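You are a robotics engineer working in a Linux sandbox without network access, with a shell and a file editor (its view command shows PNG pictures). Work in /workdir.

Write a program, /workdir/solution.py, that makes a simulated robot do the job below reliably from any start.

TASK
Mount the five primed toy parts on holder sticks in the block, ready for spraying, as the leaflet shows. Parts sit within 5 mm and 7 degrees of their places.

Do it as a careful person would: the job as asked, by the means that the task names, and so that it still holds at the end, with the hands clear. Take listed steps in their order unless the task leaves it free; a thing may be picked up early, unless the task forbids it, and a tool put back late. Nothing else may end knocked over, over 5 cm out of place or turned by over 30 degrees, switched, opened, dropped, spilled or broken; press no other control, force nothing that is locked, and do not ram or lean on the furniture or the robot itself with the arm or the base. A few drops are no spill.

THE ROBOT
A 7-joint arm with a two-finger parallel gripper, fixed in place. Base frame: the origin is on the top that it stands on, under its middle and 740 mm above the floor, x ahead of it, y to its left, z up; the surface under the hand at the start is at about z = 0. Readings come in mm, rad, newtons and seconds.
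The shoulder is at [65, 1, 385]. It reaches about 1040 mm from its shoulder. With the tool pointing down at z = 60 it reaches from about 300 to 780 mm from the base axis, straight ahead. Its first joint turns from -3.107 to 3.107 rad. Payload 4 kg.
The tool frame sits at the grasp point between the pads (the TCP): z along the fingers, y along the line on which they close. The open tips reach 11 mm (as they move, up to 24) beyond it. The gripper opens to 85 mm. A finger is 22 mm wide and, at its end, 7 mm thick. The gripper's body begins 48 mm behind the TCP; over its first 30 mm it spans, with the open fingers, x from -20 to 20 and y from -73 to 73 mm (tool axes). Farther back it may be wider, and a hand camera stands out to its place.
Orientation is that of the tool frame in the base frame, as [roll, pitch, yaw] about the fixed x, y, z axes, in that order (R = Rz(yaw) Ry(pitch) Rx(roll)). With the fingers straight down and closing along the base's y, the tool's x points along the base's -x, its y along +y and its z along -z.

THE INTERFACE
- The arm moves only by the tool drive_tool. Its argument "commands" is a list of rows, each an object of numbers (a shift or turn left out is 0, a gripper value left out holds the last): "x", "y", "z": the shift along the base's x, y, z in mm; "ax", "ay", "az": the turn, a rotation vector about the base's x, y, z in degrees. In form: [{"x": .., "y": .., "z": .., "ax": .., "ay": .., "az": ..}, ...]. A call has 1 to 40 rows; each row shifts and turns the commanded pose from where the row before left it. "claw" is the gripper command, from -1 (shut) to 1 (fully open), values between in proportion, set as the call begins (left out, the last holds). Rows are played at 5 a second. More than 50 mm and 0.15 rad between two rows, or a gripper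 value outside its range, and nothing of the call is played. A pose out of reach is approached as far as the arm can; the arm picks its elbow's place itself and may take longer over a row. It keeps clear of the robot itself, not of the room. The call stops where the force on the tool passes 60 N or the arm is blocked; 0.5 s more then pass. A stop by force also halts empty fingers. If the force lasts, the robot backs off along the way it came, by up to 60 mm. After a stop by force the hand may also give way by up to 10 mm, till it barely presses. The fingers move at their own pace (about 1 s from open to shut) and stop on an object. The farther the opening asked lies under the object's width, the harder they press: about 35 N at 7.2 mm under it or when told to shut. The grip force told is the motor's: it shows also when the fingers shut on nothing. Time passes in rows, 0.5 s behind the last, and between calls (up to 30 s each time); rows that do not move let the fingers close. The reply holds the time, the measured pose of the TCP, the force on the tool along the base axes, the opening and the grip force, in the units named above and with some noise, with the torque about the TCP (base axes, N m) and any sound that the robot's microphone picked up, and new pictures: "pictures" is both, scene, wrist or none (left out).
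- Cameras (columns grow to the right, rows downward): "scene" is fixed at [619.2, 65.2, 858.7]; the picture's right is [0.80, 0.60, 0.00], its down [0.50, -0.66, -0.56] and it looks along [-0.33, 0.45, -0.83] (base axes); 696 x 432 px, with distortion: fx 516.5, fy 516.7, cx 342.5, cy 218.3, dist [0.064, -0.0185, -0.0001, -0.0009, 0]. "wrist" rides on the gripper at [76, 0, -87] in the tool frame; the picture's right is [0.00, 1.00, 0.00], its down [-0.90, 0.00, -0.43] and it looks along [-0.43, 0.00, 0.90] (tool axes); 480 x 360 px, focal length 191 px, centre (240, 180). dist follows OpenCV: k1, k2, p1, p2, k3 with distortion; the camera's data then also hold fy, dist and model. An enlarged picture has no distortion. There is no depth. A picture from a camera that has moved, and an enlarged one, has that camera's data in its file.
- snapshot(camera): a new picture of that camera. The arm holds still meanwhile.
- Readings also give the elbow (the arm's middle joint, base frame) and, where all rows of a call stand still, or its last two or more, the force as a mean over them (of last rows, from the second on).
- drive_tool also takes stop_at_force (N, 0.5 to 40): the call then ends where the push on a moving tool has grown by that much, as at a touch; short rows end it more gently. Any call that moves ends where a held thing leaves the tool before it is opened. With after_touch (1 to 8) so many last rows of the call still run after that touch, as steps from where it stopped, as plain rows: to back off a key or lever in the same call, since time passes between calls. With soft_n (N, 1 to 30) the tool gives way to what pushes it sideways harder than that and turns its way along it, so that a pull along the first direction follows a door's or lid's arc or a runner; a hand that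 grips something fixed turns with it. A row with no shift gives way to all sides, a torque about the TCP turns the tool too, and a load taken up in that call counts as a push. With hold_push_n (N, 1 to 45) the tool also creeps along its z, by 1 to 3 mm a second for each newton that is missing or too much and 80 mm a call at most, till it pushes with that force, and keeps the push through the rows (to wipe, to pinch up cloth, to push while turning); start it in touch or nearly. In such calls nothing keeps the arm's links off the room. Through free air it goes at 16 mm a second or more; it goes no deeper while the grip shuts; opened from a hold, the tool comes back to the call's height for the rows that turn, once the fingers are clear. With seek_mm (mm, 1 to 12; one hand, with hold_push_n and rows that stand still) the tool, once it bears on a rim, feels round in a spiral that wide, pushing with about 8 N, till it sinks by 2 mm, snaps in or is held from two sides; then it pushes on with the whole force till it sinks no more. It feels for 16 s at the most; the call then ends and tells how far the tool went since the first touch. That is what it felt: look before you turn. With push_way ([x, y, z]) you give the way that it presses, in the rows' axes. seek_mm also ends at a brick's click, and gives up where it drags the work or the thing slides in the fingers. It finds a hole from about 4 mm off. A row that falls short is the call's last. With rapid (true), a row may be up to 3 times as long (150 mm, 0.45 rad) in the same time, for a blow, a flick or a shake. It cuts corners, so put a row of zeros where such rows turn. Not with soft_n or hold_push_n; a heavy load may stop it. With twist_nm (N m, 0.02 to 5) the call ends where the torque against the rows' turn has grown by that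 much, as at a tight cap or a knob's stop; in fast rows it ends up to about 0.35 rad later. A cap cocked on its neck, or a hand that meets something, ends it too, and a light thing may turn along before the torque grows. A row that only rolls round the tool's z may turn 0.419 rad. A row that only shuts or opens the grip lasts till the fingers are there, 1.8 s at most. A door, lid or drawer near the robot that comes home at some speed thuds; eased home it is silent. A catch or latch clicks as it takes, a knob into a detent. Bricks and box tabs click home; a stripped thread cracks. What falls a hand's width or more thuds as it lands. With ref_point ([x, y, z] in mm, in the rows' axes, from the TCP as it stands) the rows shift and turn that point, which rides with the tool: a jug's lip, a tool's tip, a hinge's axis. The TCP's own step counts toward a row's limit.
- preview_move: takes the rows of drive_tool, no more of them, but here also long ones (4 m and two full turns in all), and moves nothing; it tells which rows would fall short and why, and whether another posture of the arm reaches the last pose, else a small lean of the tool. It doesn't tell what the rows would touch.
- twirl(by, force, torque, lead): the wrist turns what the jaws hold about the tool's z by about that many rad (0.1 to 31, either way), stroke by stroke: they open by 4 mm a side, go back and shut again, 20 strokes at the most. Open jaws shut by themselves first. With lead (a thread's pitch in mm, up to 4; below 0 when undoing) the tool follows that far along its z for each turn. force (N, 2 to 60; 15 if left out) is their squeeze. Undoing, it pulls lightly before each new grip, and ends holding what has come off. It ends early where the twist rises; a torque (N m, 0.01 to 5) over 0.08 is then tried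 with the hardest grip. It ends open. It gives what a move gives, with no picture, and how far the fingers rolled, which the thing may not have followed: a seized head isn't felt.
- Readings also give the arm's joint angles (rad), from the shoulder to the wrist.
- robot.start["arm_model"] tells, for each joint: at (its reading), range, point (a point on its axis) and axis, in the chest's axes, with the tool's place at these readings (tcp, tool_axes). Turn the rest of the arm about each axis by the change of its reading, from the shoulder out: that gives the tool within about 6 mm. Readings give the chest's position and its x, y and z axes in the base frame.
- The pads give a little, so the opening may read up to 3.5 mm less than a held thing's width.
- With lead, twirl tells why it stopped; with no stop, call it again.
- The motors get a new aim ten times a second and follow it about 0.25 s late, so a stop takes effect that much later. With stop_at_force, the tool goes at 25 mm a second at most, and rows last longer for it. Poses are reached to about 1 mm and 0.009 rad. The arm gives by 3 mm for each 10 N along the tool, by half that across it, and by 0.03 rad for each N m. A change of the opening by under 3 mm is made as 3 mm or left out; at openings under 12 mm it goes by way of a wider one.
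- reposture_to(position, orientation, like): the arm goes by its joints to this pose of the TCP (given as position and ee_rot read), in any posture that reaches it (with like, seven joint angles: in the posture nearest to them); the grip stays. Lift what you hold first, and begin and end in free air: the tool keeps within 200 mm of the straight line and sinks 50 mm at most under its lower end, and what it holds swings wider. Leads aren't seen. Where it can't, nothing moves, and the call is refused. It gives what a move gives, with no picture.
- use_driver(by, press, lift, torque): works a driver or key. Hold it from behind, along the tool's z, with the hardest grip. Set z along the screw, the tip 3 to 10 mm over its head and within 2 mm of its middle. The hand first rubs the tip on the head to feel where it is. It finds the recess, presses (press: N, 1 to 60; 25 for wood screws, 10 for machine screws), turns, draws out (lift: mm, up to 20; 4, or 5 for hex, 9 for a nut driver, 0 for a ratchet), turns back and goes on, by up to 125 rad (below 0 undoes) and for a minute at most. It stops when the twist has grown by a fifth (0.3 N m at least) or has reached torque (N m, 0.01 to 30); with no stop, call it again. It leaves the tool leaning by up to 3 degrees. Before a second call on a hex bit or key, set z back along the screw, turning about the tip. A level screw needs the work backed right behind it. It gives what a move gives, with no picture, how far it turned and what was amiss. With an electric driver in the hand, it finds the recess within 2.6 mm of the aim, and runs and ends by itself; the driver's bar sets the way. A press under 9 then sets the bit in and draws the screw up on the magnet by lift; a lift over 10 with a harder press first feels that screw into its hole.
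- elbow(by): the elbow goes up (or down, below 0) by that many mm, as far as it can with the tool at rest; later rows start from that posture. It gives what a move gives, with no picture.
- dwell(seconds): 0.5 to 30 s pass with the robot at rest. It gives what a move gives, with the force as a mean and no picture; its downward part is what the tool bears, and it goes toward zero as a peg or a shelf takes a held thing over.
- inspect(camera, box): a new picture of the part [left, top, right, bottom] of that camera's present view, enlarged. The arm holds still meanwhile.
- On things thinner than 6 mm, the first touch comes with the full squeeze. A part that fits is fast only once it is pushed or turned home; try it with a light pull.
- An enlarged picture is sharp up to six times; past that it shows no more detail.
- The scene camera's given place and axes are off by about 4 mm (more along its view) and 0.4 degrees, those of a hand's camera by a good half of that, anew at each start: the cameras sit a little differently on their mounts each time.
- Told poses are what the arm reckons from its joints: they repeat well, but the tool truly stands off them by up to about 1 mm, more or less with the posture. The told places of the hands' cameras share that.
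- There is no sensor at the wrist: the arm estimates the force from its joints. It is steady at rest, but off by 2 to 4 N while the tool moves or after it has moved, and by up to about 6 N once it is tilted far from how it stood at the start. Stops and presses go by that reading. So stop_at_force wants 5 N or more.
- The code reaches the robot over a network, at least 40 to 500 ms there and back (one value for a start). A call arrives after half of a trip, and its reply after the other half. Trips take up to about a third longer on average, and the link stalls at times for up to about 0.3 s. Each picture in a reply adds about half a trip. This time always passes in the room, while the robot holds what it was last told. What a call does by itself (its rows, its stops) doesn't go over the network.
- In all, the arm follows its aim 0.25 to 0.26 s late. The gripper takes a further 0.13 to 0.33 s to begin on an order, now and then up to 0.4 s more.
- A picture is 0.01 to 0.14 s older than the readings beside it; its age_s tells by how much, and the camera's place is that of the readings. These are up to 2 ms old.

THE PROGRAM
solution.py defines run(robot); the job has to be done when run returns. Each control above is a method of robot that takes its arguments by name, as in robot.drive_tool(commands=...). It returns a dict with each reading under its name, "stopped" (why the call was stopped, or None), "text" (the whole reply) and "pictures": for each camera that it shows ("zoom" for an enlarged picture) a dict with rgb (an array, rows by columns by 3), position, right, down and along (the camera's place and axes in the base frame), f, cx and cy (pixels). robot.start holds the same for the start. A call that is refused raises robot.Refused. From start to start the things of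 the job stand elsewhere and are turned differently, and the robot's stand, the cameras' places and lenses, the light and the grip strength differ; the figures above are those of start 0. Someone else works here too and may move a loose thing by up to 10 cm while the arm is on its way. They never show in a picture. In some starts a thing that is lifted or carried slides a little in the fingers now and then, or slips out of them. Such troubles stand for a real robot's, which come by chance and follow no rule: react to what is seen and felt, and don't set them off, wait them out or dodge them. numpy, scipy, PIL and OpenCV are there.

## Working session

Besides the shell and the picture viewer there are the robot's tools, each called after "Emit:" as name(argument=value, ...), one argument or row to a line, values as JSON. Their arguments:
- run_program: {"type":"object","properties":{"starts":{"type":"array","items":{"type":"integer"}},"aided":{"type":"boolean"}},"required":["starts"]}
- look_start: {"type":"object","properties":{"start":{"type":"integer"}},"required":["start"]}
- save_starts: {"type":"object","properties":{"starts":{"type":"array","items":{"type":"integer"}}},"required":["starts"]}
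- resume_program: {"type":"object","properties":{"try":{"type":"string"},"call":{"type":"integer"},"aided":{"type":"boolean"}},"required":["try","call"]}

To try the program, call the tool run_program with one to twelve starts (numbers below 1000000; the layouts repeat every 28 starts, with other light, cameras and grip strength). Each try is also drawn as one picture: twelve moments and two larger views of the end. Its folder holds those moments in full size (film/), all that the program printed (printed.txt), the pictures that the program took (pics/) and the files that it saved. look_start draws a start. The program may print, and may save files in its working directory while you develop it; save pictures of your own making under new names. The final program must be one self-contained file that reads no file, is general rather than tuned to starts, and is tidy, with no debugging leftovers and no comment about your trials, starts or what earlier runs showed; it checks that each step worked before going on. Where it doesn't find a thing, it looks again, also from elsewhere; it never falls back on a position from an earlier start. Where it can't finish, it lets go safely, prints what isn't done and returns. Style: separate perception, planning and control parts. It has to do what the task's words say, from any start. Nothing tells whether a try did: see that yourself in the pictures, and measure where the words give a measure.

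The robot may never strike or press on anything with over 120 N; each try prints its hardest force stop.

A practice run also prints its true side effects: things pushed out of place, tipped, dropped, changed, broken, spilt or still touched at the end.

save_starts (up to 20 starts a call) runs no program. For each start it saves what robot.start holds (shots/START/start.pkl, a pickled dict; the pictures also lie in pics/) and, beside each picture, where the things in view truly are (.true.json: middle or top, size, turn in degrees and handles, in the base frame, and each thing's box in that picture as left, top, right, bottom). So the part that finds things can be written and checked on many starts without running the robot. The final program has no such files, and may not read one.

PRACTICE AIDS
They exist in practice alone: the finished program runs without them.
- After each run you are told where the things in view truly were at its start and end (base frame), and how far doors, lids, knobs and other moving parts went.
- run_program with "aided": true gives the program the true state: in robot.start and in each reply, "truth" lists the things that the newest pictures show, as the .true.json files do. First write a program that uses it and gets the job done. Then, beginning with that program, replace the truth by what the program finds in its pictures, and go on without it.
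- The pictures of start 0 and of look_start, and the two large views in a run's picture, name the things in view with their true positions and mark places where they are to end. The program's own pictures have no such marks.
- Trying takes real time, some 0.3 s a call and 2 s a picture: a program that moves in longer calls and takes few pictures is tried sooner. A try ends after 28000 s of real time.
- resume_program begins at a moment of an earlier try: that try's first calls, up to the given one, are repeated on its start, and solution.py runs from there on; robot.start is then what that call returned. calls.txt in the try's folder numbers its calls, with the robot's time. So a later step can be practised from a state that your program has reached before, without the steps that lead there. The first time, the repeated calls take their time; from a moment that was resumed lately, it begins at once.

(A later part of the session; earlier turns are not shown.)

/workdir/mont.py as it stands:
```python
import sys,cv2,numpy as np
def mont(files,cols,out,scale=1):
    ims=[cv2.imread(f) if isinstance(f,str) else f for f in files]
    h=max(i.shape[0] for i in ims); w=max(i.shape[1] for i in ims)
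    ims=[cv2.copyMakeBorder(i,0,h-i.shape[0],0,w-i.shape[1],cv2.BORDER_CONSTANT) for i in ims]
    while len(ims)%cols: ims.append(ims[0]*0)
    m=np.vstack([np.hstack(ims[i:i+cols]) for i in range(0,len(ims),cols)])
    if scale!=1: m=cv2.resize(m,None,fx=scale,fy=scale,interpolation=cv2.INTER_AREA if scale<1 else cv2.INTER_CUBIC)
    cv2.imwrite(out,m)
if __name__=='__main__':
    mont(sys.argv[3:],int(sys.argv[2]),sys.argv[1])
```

```bash
cd /workdir && grep -nE "PRINT|find_|joint|get_bear" runs/034_start52/log.txt | head -75 | cut -c1-260
```

```text
2:    0 get_bearings
3:   16     find_board board@[386.9 499.8  12.9]t0.2m0.68s0.8  o001_find_board
5:   27     joint board@[383.4 514.3  12. ]t0.0m0.61s0.8 d[0. 0. 0.]0.0 | scene d[ 2.2  2.  -2.1]0.8 o002_joint
8:   48     find_leaflet leafl@[160.7 544.    4.6]t0.5m0.59s2.1  o003_find_leaflet
9:   50     find_block block@[300.6 495.   52. ]t0.0m0.32s2.0  o004_find_block
13:   67     joint block@[300.3 489.4  52. ]t0.0m0.27s3.0 d[-2.3 -1.6  0. ]0.3 | wrist d[ 0.1  0.3 -3.2]0.1 o005_joint
14:   67     joint block@[300.3 489.4  52. ]t0.0m0.54s2.0 d[0. 0. 0.]0.0 | board@[384.1 511.7  12. ]t0.0m0.54s0.9 d[-0.9 -6.2  0. ]0.1 | scene d[-2.5 -3.1 -0.3]0.1 o006_joint
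15:   67 PRINT Trouble: the pictures of the block don't agree
17:   67 get_bearings
18:   83     find_board board@[386.8 499.8  12.9]t0.2m0.69s0.8  o007_find_board
20:   93     joint board@[383.6 514.3  12. ]t0.0m0.60s0.8 d[0. 0. 0.]0.0 | scene d[ 2.3  1.8 -2.2]0.8 o008_joint
23:  117     find_leaflet leafl@[160.5 543.6   4.2]t0.5m0.56s2.1  o009_find_leaflet
24:  119     find_block block@[300.9 495.   52. ]t0.0m0.33s2.0  o010_find_block
28:  136     joint block@[301.7 491.2  52. ]t0.0m0.26s3.0 d[-1.2  0.2  0. ]0.2 | wrist d[ 1.1  0.2 -3.9]0.2 o011_joint
29:  136     joint block@[301.7 491.2  52. ]t0.0m0.55s2.0 d[0. 0. 0.]0.0 | board@[385.4 512.3  12. ]t0.0m0.58s0.9 d[-0.8 -3.   0. ]0.1 | scene d[-2.2 -1.2 -0.4]0.1 o012_joint
30:  136 PRINT Trouble: the pictures of the block don't agree
32:  136 get_bearings
33:  146     find_board board@[386.6 499.7  12.7]t0.2m0.68s0.8  o013_find_board
35:  157     joint board@[383.4 514.3  12. ]t0.0m0.60s0.8 d[0. 0. 0.]0.0 | scene d[ 2.1  2.  -1.9]0.8 o014_joint
38:  172     find_leaflet leafl@[160.5 543.9   4.5]t0.5m0.61s2.2  o015_find_leaflet
39:  174     find_block block@[300.6 495.   52. ]t0.0m0.33s2.0  o016_find_block
43:  191     joint block@[300.3 489.7  52. ]t0.0m0.26s3.0 d[-2.3 -1.3  0. ]0.2 | wrist d[ 0.   0.3 -3.3]0.1 o017_joint
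44:  191     joint block@[300.3 489.7  52. ]t0.0m0.55s2.0 d[0. 0. 0.]0.0 | board@[384.3 517.1  12. ]t0.0m0.46s0.9 d[-0.7 -1.1  0. ]0.0 | scene d[-1.  -2.4 -1.3]0.2 o018_joint
45:  191 PRINT Trouble: the pictures of the block don't agree
47:  191 get_bearings
48:  199     find_board board@[386.7 499.8  12.8]t0.2m0.68s0.8  o019_find_board
50:  210     joint board@[383.5 513.9  12. ]t0.0m0.60s0.8 d[0. 0. 0.]0.0 | scene d[ 2.   2.  -1.8]0.8 o020_joint
53:  223     find_leaflet leafl@[160.6 543.6   4.5]t0.5m0.56s2.1  o021_find_leaflet
54:  224     find_block block@[300.7 494.7  52. ]t0.0m0.33s2.0  o022_find_block
58:  240     joint block@[300.1 489.5  52. ]t0.0m0.27s3.0 d[-2.6 -1.2  0. ]0.3 | wrist d[-0.   0.  -3.1]0.1 o023_joint
59:  240     joint block@[300.1 489.5  52. ]t0.0m0.55s2.0 d[0. 0. 0.]0.0 | board@[384.  517.2  12. ]t0.0m0.46s0.9 d[-0.8 -0.7  0. ]0.0 | scene d[-0.9 -2.1 -0.9]0.1 o024_joint
60:  240 PRINT Trouble: the pictures of the block don't agree
62:  240 get_bearings
63:  249     find_board board@[386.7 499.8  12.8]t0.2m0.69s0.8  o025_find_board
65:  260     joint board@[383.3 514.3  12. ]t0.0m0.60s0.8 d[0. 0. 0.]0.0 | scene d[ 2.3  1.8 -2.1]0.8 o026_joint
68:  273     find_leaflet leafl@[160.5 543.9   4.6]t0.5m0.60s2.1  o027_find_leaflet
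69:  275     find_block block@[300.6 494.9  52. ]t0.0m0.33s2.0  o028_find_block
73:  291     joint block@[300.3 489.5  52. ]t0.0m0.26s3.0 d[-2.3 -1.4  0. ]0.2 | wrist d[ 0.   0.1 -3.2]0.1 o029_joint
74:  291     joint block@[300.3 489.5  52. ]t0.0m0.55s2.0 d[0. 0. 0.]0.0 | board@[384.2 517.   12. ]t0.0m0.46s0.9 d[-0.6 -1.   0. ]0.0 | scene d[-1.1 -2.2 -0.1]0.1 o030_joint
75:  291 PRINT Trouble: the pictures of the block don't agree
77:  291 get_bearings
78:  299     find_board board@[386.6 499.7  12.6]t0.2m0.68s0.8  o031_find_board
80:  309     joint board@[383.4 514.2  12. ]t0.0m0.60s0.8 d[0. 0. 0.]0.0 | scene d[ 2.2  1.9 -1.8]0.8 o032_joint
83:  323     find_leaflet leafl@[160.7 543.9   4.7]t0.5m0.61s2.1  o033_find_leaflet
84:  324     find_block block@[300.6 494.9  52. ]t0.0m0.32s2.0  o034_find_block
88:  339     joint block@[300.1 489.6  52. ]t0.0m0.27s3.0 d[-2.5 -1.3  0. ]0.3 | wrist d[ 0.   0.1 -3.2]0.1 o035_joint
89:  339     joint block@[300.1 489.6  52. ]t0.0m0.55s2.0 d[0. 0. 0.]0.0 | board@[384.  517.3  12. ]t0.0m0.45s0.9 d[-0.8 -0.8  0. ]0.0 | scene d[-1.  -2.2 -1. ]0.1 o036_joint
90:  339 PRINT Trouble: the pictures of the block don't agree
92:  339 get_bearings
93:  349     find_board board@[386.5 499.8  12.7]t0.2m0.68s0.8  o037_find_board
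95:  358     joint board@[383.4 514.4  12. ]t0.0m0.61s0.8 d[0. 0. 0.]0.0 | scene d[ 2.3  1.8 -2.2]0.8 o038_joint
98:  371     find_leaflet leafl@[160.5 543.9   4.5]t0.5m0.58s2.1  o039_find_leaflet
99:  372     find_block block@[300.6 495.   52. ]t0.0m0.33s2.0  o040_find_block
103:  386     joint block@[300.2 490.   52. ]t0.0m0.25s3.0 d[-2.4 -1.1  0. ]0.2 | wrist d[-0.2  0.  -3.6]0.1 o041_joint
104:  386     joint block@[300.2 490.   52. ]t0.0m0.56s2.0 d[0. 0. 0.]0.0 | board@[384.1 517.   12. ]t0.0m0.46s0.9 d[-1.2 -1.1  0. ]0.0 | scene d[-1.  -2.2  0.3]0.1 o042_joint
105:  386 PRINT Trouble: the pictures of the block don't agree
107:  386 get_bearings
108:  396     find_board board@[386.6 499.7  12.7]t0.2m0.69s0.8  o043_find_board
110:  406     joint board@[383.5 514.1  12. ]t0.0m0.61s0.8 d[0. 0. 0.]0.0 | scene d[ 2.2  1.9 -2.1]0.8 o044_joint
113:  420     find_leaflet leafl@[160.6 543.8   4.7]t0.5m0.60s2.1  o045_find_leaflet
114:  421     find_block block@[300.6 494.8  52. ]t0.0m0.32s2.0  o046_find_block
118:  436     joint block@[300.1 489.4  52. ]t0.0m0.25s3.0 d[-2.5 -1.3  0. ]0.3 | wrist d[-0.1 -0.1 -3.1]0.1 o047_joint
119:  436     joint block@[300.1 489.4  52. ]t0.0m0.55s2.0 d[0. 0. 0.]0.0 | board@[384.1 517.3  12. ]t0.0m0.46s0.9 d[-0.9 -0.9  0. ]0.0 | scene d[-1.1 -2.3 -0.7]0.1 o048_joint
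120:  436 PRINT Trouble: the pictures of the block don't agree
122:  436 get_bearings
123:  445     find_board board@[386.5 499.7  12.6]t0.2m0.68s0.8  o049_find_board
125:  455     joint board@[383.3 514.   12. ]t0.0m0.61s0.8 d[0. 0. 0.]0.0 | scene d[ 2.2  1.8 -1.8]0.8 o050_joint
128:  468     find_leaflet leafl@[160.6 543.7   4.6]t0.5m0.58s2.1  o051_find_leaflet
129:  469     find_block block@[300.5 494.6  52. ]t0.0m0.33s2.0  o052_find_block
133:  484     joint block@[300.3 489.5  52. ]t0.0m0.27s3.0 d[-2.2 -1.1  0. ]0.2 | wrist d[-0.1  0.2 -3.4]0.1 o053_joint
134:  484     joint block@[300.3 489.5  52. ]t0.0m0.55s2.0 d[0. 0. 0.]0.0 | board@[384.1 514.   12. ]t0.0m0.46s0.9 d[-1.  -3.9  0. ]0.1 | scene d[-2.3 -2.8 -0.3]0.1 o054_joint
135:  484 PRINT Trouble: the pictures of the block don't agree
137:  484 get_bearings
138:  492     find_board board@[386.7 499.8  12.7]t0.2m0.69s0.8  o055_find_board
140:  501     joint board@[383.5 514.4  12. ]t0.0m0.61s0.8 d[0. 0. 0.]0.0 | scene d[ 2.4  1.9 -2.3]0.8 o056_joint
```

```bash
cd /workdir && for r in 31 56 54 52; do echo == $r; grep -nE "NUDGE|set_down|push False|stopped|DOUBT|UNSET|gone\? True|seat" runs/034_start$r/log.txt | cut -c1-200; done; cat st.py
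```

```text
== 31
48:  234   push True foot-seat [-0.4 -0.3 -0.1] F [1.2, 0.5, -0.3]
67:  292   push False foot-seat [ 0.4 -0.1 23.3] F [-2.7, 4.1, 13.1]
71:  301   push False foot-seat [ 0.8 -0.9 24.1] F [-2.6, 2.6, 14.4]
74:  314   push True foot-seat [-0.6  0.4 -0.5] F [0.9, 1.2, 1.7]
93:  365   push False foot-seat [-0.2 -0.8 22.3] F [-1.1, 1.7, 13.7]
96:  376   push True foot-seat [ 0.3 -0.8 -0.5] F [0.9, -1.3, 1.4]
114:  438   push True foot-seat [-0.1 -0.1  0. ] F [3.2, -0.6, 1.0]
132:  487   push True foot-seat [-0.1 -0.1  0.3] F [2.1, -1.4, 1.8]
150:  533   push True foot-seat [-0.1  0.1  0.5] F [0.2, 0.1, 0.7]
168:  591   push True foot-seat [-0.3 -0.  -0. ] F [1.8, -0.7, 1.9]
186:  637   push True foot-seat [ 0.1 -0.5 -0.4] F [0.8, 0.2, -0.2]
204:  686   push True foot-seat [ 0.3  0.6 -0.2] F [-0.1, -0.5, 0.8]
222:  742   push True foot-seat [-0.6  0.4 -0.1] F [0.3, -0.5, -1.2]
== 56
52:  241   push True foot-seat [0.1 0.4 0.4] F [0.1, 0.5, 0.8]
70:  297   push True foot-seat [0.6 0.4 0.1] F [-0.2, 1.2, 0.7]
89:  358   push True foot-seat [ 0.6  0.5 -0.1] F [0.3, 1.2, 1.0]
113:  420   push True foot-seat [0.7 0.2 0.7] F [2.5, 0.6, 1.6]
125:  456 set_down 
163:  521   push True foot-seat [-0.6 -0.2 -0.6] F [0.5, 0.7, 0.8]
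181:  574   push True foot-seat [ 0.1  0.5 -0.5] F [0.3, -0.3, 1.3]
199:  625   push True foot-seat [ 0.4 -0.5 -0.3] F [-0.6, -0.6, 0.2]
217:  671   push True foot-seat [ 0.6  0.5 -0.5] F [-0.2, -0.4, 0.4]
235:  727   push True foot-seat [ 0.3  0.6 -0.3] F [-0.2, 1.2, -1.1]
253:  775   push True foot-seat [-0.3 -0.8  0.6] F [0.0, 0.6, 0.3]
== 54
47:  201   push True foot-seat [ 0.6 -0.  -0.5] F [-0.2, 0.5, -0.7]
65:  254   push True foot-seat [-0.3  0.2  0.2] F [-1.8, 1.1, -2.2]
83:  303   push True foot-seat [ 0.3  0.6 -0.4] F [-1.7, 0.1, -1.9]
101:  357   push True foot-seat [ 0.2  0.3 -0.1] F [-1.8, 0.7, -1.7]
119:  403   push True foot-seat [0.1 0.1 0.5] F [-1.4, 0.3, -1.9]
137:  443   push True foot-seat [-0.9  0.  -0. ] F [-1.2, -1.1, 1.2]
155:  487   push True foot-seat [-0.2 -0.3  0. ] F [-0.9, -0.7, 0.2]
173:  528   push True foot-seat [-0.5 -1.  -0.1] F [0.2, -0.2, 0.4]
191:  570   push True foot-seat [-0.  -0.2 -0.1] F [-1.3, 0.2, -0.6]
203:  600 set_down 
238:  688   push True foot-seat [0.  0.1 0.3] F [-0.9, 0.4, -1.3]
== 52
183:  626   push False foot-seat [ 1.2  0.5 24.2] F [-2.1, -5.2, 11.6]
187:  639   push False foot-seat [ 1.7  1.2 27. ] F [-2.2, -5.2, 15.2]
190:  654   push True foot-seat [ 0.3  0.8 -0.3] F [1.1, -1.7, 0.9]
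192:  659 PRINT Trouble: the long stick doesn't go onto its seat
219:  708   push True foot-seat [-0.1  0.3 -0. ] F [-0.1, -4.2, 1.2]
237:  766   push True foot-seat [-0.3 -0.1  0.2] F [-0.4, -3.6, 1.3]
255:  818   push True foot-seat [ 0.1  0.1 -0.4] F [-0.8, -3.8, 2.1]
273:  869   push True foot-seat [0.1 0.2 0.6] F [0.6, -1.9, 3.2]
291:  919   push True foot-seat [ 0.1  0.2 -0.1] F [1.0, -3.4, 1.6]
309:  963   push True foot-seat [ 0.  -0.7  0.4] F [1.4, 0.5, 1.5]
327: 1005   push True foot-seat [-0.7 -0.7  0.1] F [1.2, -0.4, 1.3]
345: 1049   push True foot-seat [-0.4  0.1 -0.1] F [1.1, 0.3, 1.1]
363: 1090   push True foot-seat [0.4 0.7 0.4] F [-0.2, -2.4, 0.9]
391: 1147   push True foot-seat [-0.2  0.2  0.1] F [1.2, -1.4, 0.9]
import cv2,numpy as np,sys,glob
d=sys.argv[1]; ims=[cv2.imread(glob.glob(f'/workdir/runs/{d}/o{int(n):03d}_*.jpg')[0]) for n in sys.argv[3:]]
w=max(i.shape[1] for i in ims)
cv2.imwrite(f'/workdir/my/{sys.argv[2]}.png',np.vstack([cv2.copyMakeBorder(i,0,0,0,w-i.shape[1],0) for i in ims]))
```

```bash
cd /workdir && python3 st.py 034_start52 b52 4 5 6; sed -n 140,200p runs/034_start52/log.txt | cut -c1-250; grep -h "find_block\|joint block" runs/034_start{31,56,54}/log.txt | cut -c1-150
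```

```text
  501     joint board@[383.5 514.4  12. ]t0.0m0.61s0.8 d[0. 0. 0.]0.0 | scene d[ 2.4  1.9 -2.3]0.8 o056_joint
  502   travel cost 0.1 tilt 27 [ 1.1   0.68 -0.01  1.02  0.45  1.25 -1.22]
  504   travel cost 0.1 tilt 2 [ 1.28  0.56 -0.01  1.05 -0.04  1.55 -1.29]
  514     find_leaflet leafl@[160.7 544.    4.6]t0.5m0.60s2.1  o057_find_leaflet
  515     find_block block@[300.7 495.   52. ]t0.0m0.33s2.0  o058_find_block
  521   travel cost 0.3 tilt 12 [ 1.35  0.73  0.03  1.6   0.28  0.78 -1.54]
  525   travel cost 0.5 tilt 17 [ 1.27  0.97 -0.02  0.91  0.22  1.5   0.67]
  529   travel cost 0.9 tilt 17 [ 0.65  0.57 -0.68  1.88  0.7   0.58  2.53]
  529     joint block@[303.7 492.9  52. ]t0.0m0.58s3.0 d[1.  1.9 0. ]0.3 | wrist d[ 3.3 -0.8 -4.2]0.2 o059_joint
  529     joint block@[303.7 492.9  52. ]t0.0m0.56s2.0 d[0. 0. 0.]0.0 | board@[387.6 511.8  12. ]t0.0m0.66s0.9 d[ 0.9 -0.5  0. ]0.0 | scene d[-1.  -0.7 -4.3]0.2 o060_joint
  530    #201 drive_tool t590 [279.0, 452.6, 238.4] open 85.2 F [1.5, -0.3, -0.6]  
  536   travel cost 0.8 tilt 12 [ 1.21  0.62  0.03  1.16  0.19  1.29 -1.23]
  538   board [-0.7  0.2  0. ] 0.66 o061_stock.pkl
  542     stick [342. 287.  23.] long @[341.3 325.3  23.7]t87.8m0.31s4.3 short@[341.5 323.9  24. ]t89.0m0.40s4.1 bonus -0.21
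  549     stick [294. 248.  23.] long @[294.4 285.6  25. ]t90.4m0.44s4.2 short@[292.9 290.2  23.5]t82.8m0.41s4.2 bonus 0.12
  551     stick [438. 287.  23.] long @[438.  323.7  24. ]t89.3m0.31s4.0 short@[438.3 323.4  24.2]t89.7m0.43s4.0 bonus -0.21
  557     stick [486. 248.  23.] long @[486.  284.7  23.7]t89.4m0.39s3.9 short@[486.1 284.9  24.2]t90.1m0.35s3.9 bonus 0.21
  560     stick [390. 248.  23.] long @[390.6 285.9  24.9]t90.1m0.45s4.0 short@[389.5 286.2  23.5]t87.9m0.41s4.0 bonus 0.21
  571     identify_part head@[442.  600.6  27.7]t0.0m0.75s5.0  o062_identify_part
  573     identify_part head@[300.  660.1  27.9]t0.0m0.72s5.0  o063_identify_part
  577     identify_part body@[479.1 495.5  28.9]t0.0m0.60s5.8  o064_identify_part
  583     identify_part body@[525.5 619.8  28.9]t0.0m0.66s5.0  o065_identify_part
  587     identify_part head@[245.9 748.4  27.9]t0.0m0.55s4.7  o066_identify_part
  587     racked short@[341.5 323.9  24. ]t89.0m0.40s4.1 -> short@[342.5 324.   24.9]t90.0m0.42s4.0
  587     racked long @[294.4 285.6  25. ]t90.4m0.44s4.2 -> long @[294.5 285.9  25.1]t90.0m0.44s4.2
  587     racked short@[438.3 323.4  24.2]t89.7m0.43s4.0 -> short@[438.6 323.9  24.8]t90.0m0.43s4.0
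  587     racked long @[486.  284.7  23.7]t89.4m0.39s3.9 -> long @[486.8 285.9  25. ]t90.0m0.42s3.9
  587     racked long @[390.6 285.9  24.9]t90.1m0.45s4.0 -> long @[390.6 286.1  25. ]t90.0m0.46s4.0
  587   stock ['short@[342.5 324.   24.9]t90.0m0.42s4.0', 'long @[294.5 285.9  25.1]t90.0m0.44s4.2', 'short@[438.6 323.9  24.8]t90.0m0.43s4.0', 'long @[486.8 285.9  25. ]t90.0m0.42s3.9', 'long @[390.6 286.1  25. ]t90.0m0.46s4.0', 'head@[442.  600.6  
  590 fetch long @[390.6 286.1  25. ]t90.0m0.46s4.0 open 26.0 due True held [55.  0. 50.] [-0.87  0.   -0.5 ]
  593    #216 drive_tool t642 [331.5, 512.7, 360.6] open 26.0 F [2.4, -1.5, -0.1]  
  596   travel cost 0.9 tilt 30 [ 0.36  0.81 -0.04  2.17  1.47 -0.45 -0.33]
  598     follow long @[391.  286.6  25.3]t89.9m0.58s2.0 moved [0.3 0.5 0.3] 0.1deg per view [[0.5, 1.0], [0.66, 1.0]] o068_follow
  598     racked long @[391.  286.6  25.3]t89.9m0.58s2.0 -> long @[390.9 286.5  25.1]t90.0m0.57s2.0
  603    #228 drive_tool t659 [390.2, 289.8, 41.2] open 7.6 F [1.2, -1.0, 0.1]  
  608     find_held long @[391.4 287.2  93.6]t89.5m0.52s0.8 moved [-0.3  1.5  1.5] 0.7deg per view [[0.29, 0.37], [0.69, 0.48]] o069_find_held
  608 mount 2 
  615   travel cost 0.9 tilt 59 [ 1.41  0.96  0.02  2.15  2.61  1.   -0.  ]
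  617     find_held long @[301.2 566.8 157.3]t1.9m0.58s1.2 moved [1.1 0.1 0.6] 1.8deg per view [[0.69, 0.34], [0.54, 0.84]] o070_find_held
  617     joint long @[301.8 566.6 157.1]t1.9m0.69s1.2 d[ 0.2  0.3 -0.2]0.4 | block@[304.3 492.7  51.8]t0.0m0.63s1.3 d[ 0.8 -0.4 -0.2]0.0 | scene d[-0.7  0.4  0.4]0.0 o071_joint
  620     find_held long @[302.7 567.3 135.1]t1.4m0.67s1.2 moved [ 0.4  1.5 -0.1] 1.4deg per view [[0.71, 0.33], [0.66, 0.86]] o072_find_held
  620     joint long @[303.1 567.2 135.2]t0.6m0.69s1.2 d[-0.5 -0.6  0.1]0.8 | block@[304.4 492.9  51.9]t0.0m0.64s1.3 d[0.1 0.3 0.1]0.0 | scene d[-0.4  0.4  0.2]0.0 o073_joint
  626    #246 drive_tool t678 [291.7, 553.7, 125.0] open 7.6 F [-2.1, -5.2, 11.6]  
  626   push False foot-seat [ 1.2  0.5 24.2] F [-2.1, -5.2, 11.6]
  630     find_held long @[304.6 568.3 138.2]t3.6m0.72s1.2 moved [2.3 2.2 3.4] 3.5deg per view [[0.63, 0.31], [0.75, 0.89]] o074_find_held
  630     joint long @[304.6 567.9 137.5]t3.7m0.69s1.2 d[-0.3 -0.4 -0.6]0.2 | block@[304.3 492.9  51.8]t0.1m0.63s1.3 d[-0.1 -0.  -0.1]0.0 | scene d[-0.4  0.4  0.2]0.0 o075_joint
  639    #254 drive_tool t686 [289.5, 552.3, 123.5] open 7.6 F [-2.2, -5.2, 15.2]  
  639   push False foot-seat [ 1.7  1.2 27. ] F [-2.2, -5.2, 15.2]
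  644     find_held long @[300.6 564.8 128.7]t1.5m0.68s1.2 moved [ 0.4  0.9 -0.6] 0.7deg per view [[0.69, 0.3], [0.67, 0.91]] o076_find_held
  644     joint long @[299.4 563.4 126.8]t1.5m0.70s1.2 d[-1.4 -1.5 -1.9]0.1 | block@[304.5 493.   51.8]t0.1m0.62s1.3 d[ 0.2  0.  -0. ]0.0 | scene d[-0.5  0.5  0.2]0.0 o077_joint
  654   push True foot-seat [ 0.3  0.8 -0.3] F [1.1, -1.7, 0.9]
  656     find_held long @[302.8 567.8 104.1]t1.9m0.67s0.9 moved [0.7 0.8 2.1] 1.7deg per view [[0.52, 0.14], [0.66, 0.72]] o078_find_held
  659 PRINT Trouble: the long stick doesn't go onto its seat
  659 survey
  669   travel cost 0.7 tilt 12 [ 1.19  0.62 -0.01  1.16  0.21  1.28 -1.24]
  672   board [-0.2  0.   0. ] 0.69 o079_stock.pkl
  673     follow short@[342.2 323.9  24.6]t89.8m0.41s4.0 moved [-0.3 -0.1 -0.3] 0.2deg per view [[0.33, 1.0], [0.55, 1.0], [0.33, 1.0], [0.42, 1.0], [0.0, 0.0], [0.0, 0.0]] o080_follow
  673     follow long @[294.2 285.6  24.9]t90.3m0.44s4.1 moved [-0.3 -0.3 -0.2] 0.4deg per view [[0.36, 1.0], [0.58, 0.92], [0.37, 1.0], [0.44, 0.92], [0.0, 0.0], [0.55, 0.27]] o081_follow
  673     follow short@[438.2 323.3  24.2]t89.8m0.46s4.0 moved [-0.5 -0.6 -0.7] 0.4deg per view [[0.39, 1.0], [0.57, 1.0], [0.4, 1.0], [0.5, 1.0], [0.0, 0.0], [0.0, 0.0]] o082_follow
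  673     follow long @[486.4 285.3  24.5]t90.2m0.42s3.9 moved [-0.3 -0.5 -0.4] 0.2deg per view [[0.37, 1.0], [0.47, 1.0], [0.38, 0.89], [0.45, 1.0], [0.0, 0.0], [0.0, 0.0]] o083_follow
  673     follow head@[441.9 600.7  27.7]t0.2m0.74s4.0 moved [-0.1  0.  -0. ] 0.2deg per view [[0.0, 0.0], [0.0, 0.0], [0.68, 1.0], [0.8, 1.0], [0.68, 1.0], [0.8, 1.0]] o084_follow
   47     find_block block@[505.7 -40.1  52. ]t0.0m0.44s2.0  o004_find_block
   65     joint block@[504.8 -42.8  52. ]t0.0m0.56s3.0 d[-0.9 -0.7  0. ]0.1 | wrist d[-0.   1.5  2. ]0.1 o005_joint
   65     joint block@[504.8 -42.8  52. ]t0.0m0.58s2.0 d[0. 0. 0.]0.0 | board@[549.4  -0.3  12. ]t0.0m0.65s1.0 d[ 1.7 -1.   0. ]0.0 | scene d[-0.3  0.
   52     find_block block@[273.1 509.1  52. ]t0.0m0.35s2.0  o004_find_block
   68     joint block@[275.3 504.9  52. ]t0.0m0.52s3.0 d[ 0.2 -0.2  0. ]0.0 | wrist d[-1.5  1.4 -1.3]0.2 o005_joint
   68     joint block@[275.3 504.9  52. ]t0.0m0.55s2.0 d[0. 0. 0.]0.0 | board@[288.  461.9  12. ]t0.0m0.73s1.0 d[ 0.5 -1.4  0. ]0.1 | scene d[-2.5 -1.
   45     find_block block@[308.1 293.1  52. ]t0.0m0.35s2.0  o004_find_block
   62     joint block@[310.6 289.3  52. ]t0.0m0.66s3.0 d[-1.5  0.2  0. ]0.2 | wrist d[-3.3  1.3  4.3]0.3 o005_joint
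   62     joint block@[310.6 289.3  52. ]t0.0m0.53s2.0 d[0. 0. 0.]0.0 | board@[341.1 287.2  12. ]t0.0m0.76s1.1 d[0.1 0.7 0. ]0.0 | scene d[-2.4 -0.2 -
```

View /workdir/my/b52.png

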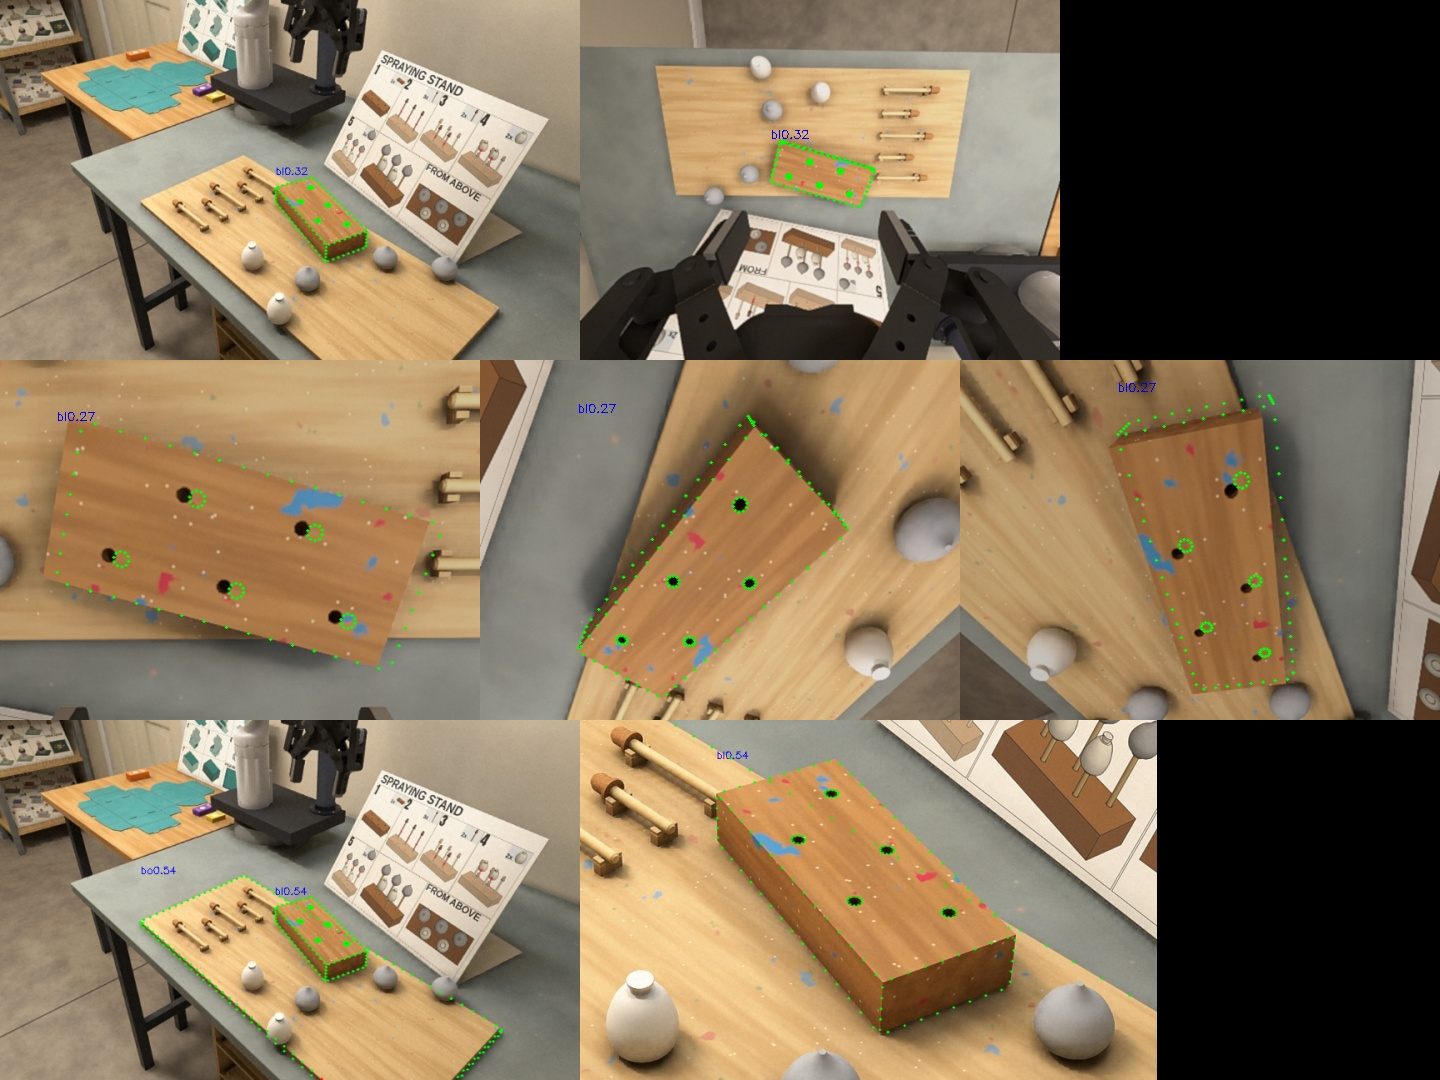

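```bash
cd /workdir && ls runs/034_start52/pics | head -40 | tr '\n' ' '; echo; cat runs/034_start52/pics/$(ls runs/034_start52/pics | grep zoom | grep json | sed -n 2p); echo; head -30 runs/034_start52/calls.txt | cut -c1-150; ls runs | tr '\n' ' '; sed -n 1,60p viz.py
```

```text
000_scene.json 000_scene.png 000_wrist.json 000_wrist.png 002_scene.json 002_scene.png 009_scene.json 009_scene.png 010_wrist.json 010_wrist.png 012_wrist.json 012_wrist.png 014_wrist.json 014_wrist.png 015_zoom.json 015_zoom.png 018_zoom.json 018_zoom.png 022_zoom.json 022_zoom.png 027_zoom.json 027_zoom.png 029_scene.json 029_scene.png 036_scene.json 036_scene.png 037_wrist.json 037_wrist.png 039_wrist.json 039_wrist.png 041_wrist.json 041_wrist.png 042_zoom.json 042_zoom.png 045_zoom.json 045_zoom.png 049_zoom.json 049_zoom.png 053_zoom.json 053_zoom.png 
{"position": [299.0, 494.4, 281.7], "right": [-0.0086, -1.0, -0.0048], "down": [-0.9746, 0.0073, 0.2239], "along": [-0.2237, 0.0066, -0.9746], "f": 388.5, "cx": 235.9, "cy": 284.7, "age_s": 0.029}
1 1.2 s drive_tool
2 1.4 s snapshot
3 11.6 s reposture_to
4 16.9 s reposture_to
5 22.1 s reposture_to
6 22.2 s snapshot
7 22.6 s snapshot
8 24.3 s reposture_to
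9 24.4 s snapshot
10 26.9 s reposture_to
11 27.1 s snapshot
12 39.8 s inspect
13 43.0 s reposture_to
14 43.1 s inspect
15 46.7 s reposture_to
16 51.3 s reposture_to
17 51.5 s inspect
18 53.6 s reposture_to
19 58.7 s reposture_to
20 58.9 s inspect
21 60.8 s drive_tool
22 61.0 s snapshot
23 72.3 s reposture_to
24 77.4 s reposture_to
25 82.5 s reposture_to
26 82.7 s snapshot
27 82.9 s snapshot
28 84.6 s reposture_to
29 84.7 s snapshot
30 87.1 s reposture_to
003_start27 004_start27 005_start16 006_start16 007_start16 008_start16 009_start16 010_start16 011_start16 012_start16 013_start16 014_start26 014_start3 015_start12 015_start27 015_start6 015_start8 016_start27 016_start6 017_start16 018_start16 019_start16 020_start16 021_start15 021_start27 021_start3 021_start8 022_start34 022_start36 022_start40 022_start43 023_start6 024_start40 025_start28 025_start29 025_start54 025_start62 025_start64 025_start68 026_start13 026_start20 027_start2 027_start7 028_start4 028_start5 029_start4 030_start10 030_start9 031_start11 031_start14 031_start17 031_start18 032_start19 032_start21 032_start22 032_start23 033_start24 033_start25 033_start56 033_start57 034_start31 034_start52 034_start54 034_start56 import cv2,numpy as np,json,pickle
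import sol
from sol import *
from mont import mont
np.set_printoptions(precision=2,suppress=True,linewidth=170)
def pic(path):
    d=json.load(open(path.replace('.png','.json'))); d={k:(np.array(v) if isinstance(v,list) else v) for k,v in d.items()}
    d['rgb']=cv2.imread(path)[:,:,::-1].copy(); return d
def draw(view,things,rgb=None,scale=1,balls=(),crop=None):
    if rgb is None: rgb=view.rgb
    im=cv2.resize(rgb[:,:,::-1],None,fx=scale,fy=scale,interpolation=cv2.INTER_CUBIC).copy()
    allp=[]
    for t in things:
        p,tg=outline(t.kind,t.pose,view); s=view.sees(p,balls); u=(view.project(p)+.5)*scale-.5
        allp.append(u)
        for x,ok in zip(u,s):
            if abs(x).max()<1e4: cv2.circle(im,tuple(int(round(v*8)) for v in x),8,(0,255,0) if ok else (0,0,255),-1,cv2.LINE_AA,3)
        x=u.min(0)
        if abs(x).max()<1e4: cv2.putText(im,f'{t.kind.name[:2]}{t.match:.2f}',(int(x[0]),int(x[1])-3),0,.4,(255,0,0),1)
    if crop is not None:
        u=np.vstack(allp); a=np.maximum(u.min(0)-crop,0).astype(int); b=(u.max(0)+crop).astype(int); im=im[a[1]:b[1],a[0]:b[0]]
    return im
_init=View.__init__
def _keep(self,picture,*a,**k):
    _init(self,picture,*a,**k); self.rgb=picture['rgb']; self.picture=picture
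View.__init__=_keep
def load_log(path):
    log=pickle.load(open(path+'/log.pkl','rb')); cams={'scene':Camera('scene'),'wrist':Camera('wrist')}
    for e in log:
        e['view']=View(e['picture'],cams[e['cam']],[Box(*b) for b in e['blinds']])
    return log,cams

def pack(v): return dict(picture=v.picture,cam=(v.camera.name,v.camera.pose),blinds=[(b.frame,b.low,b.high) for b in v.blinds])
def unpack(d): return View(d['picture'],Camera(*d['cam']),[Box(*b) for b in d['blinds']])
KINDS={k.name:k for k in KIT}
ALLK={k.name:k for k in list(KIT)+[BOARD,BLOCK,LEAFLET]}
def pack_world(w):
    p=lambda t:t and (t.kind.name,t.pose)
    return dict(board=p(w.board),leaflet=p(w.leaflet),block=p(w.block),rack=w.rack,loose=[p(t) for t in w.loose],mounted={(k.name,h):p(t) for (k,h),t in w.mounted.items()})
def unpack_world(d):
    u=lambda t:t and Thing(ALLK[t[0]],t[1])
    return World(u(d['board']),u(d['leaflet']),u(d['block']),(d['rack'] if abs(d['rack'][:3,3]).max()<30 else inverse(d['board'][1])@d['rack']) if isinstance(d['rack'],np.ndarray) else (pose_of((0,-4,0)) if d['rack'] else None),[u(t) for t in d['loose']],{(ALLK[k],h):u(t) for (k,h),t in d['mounted'].items()})
```

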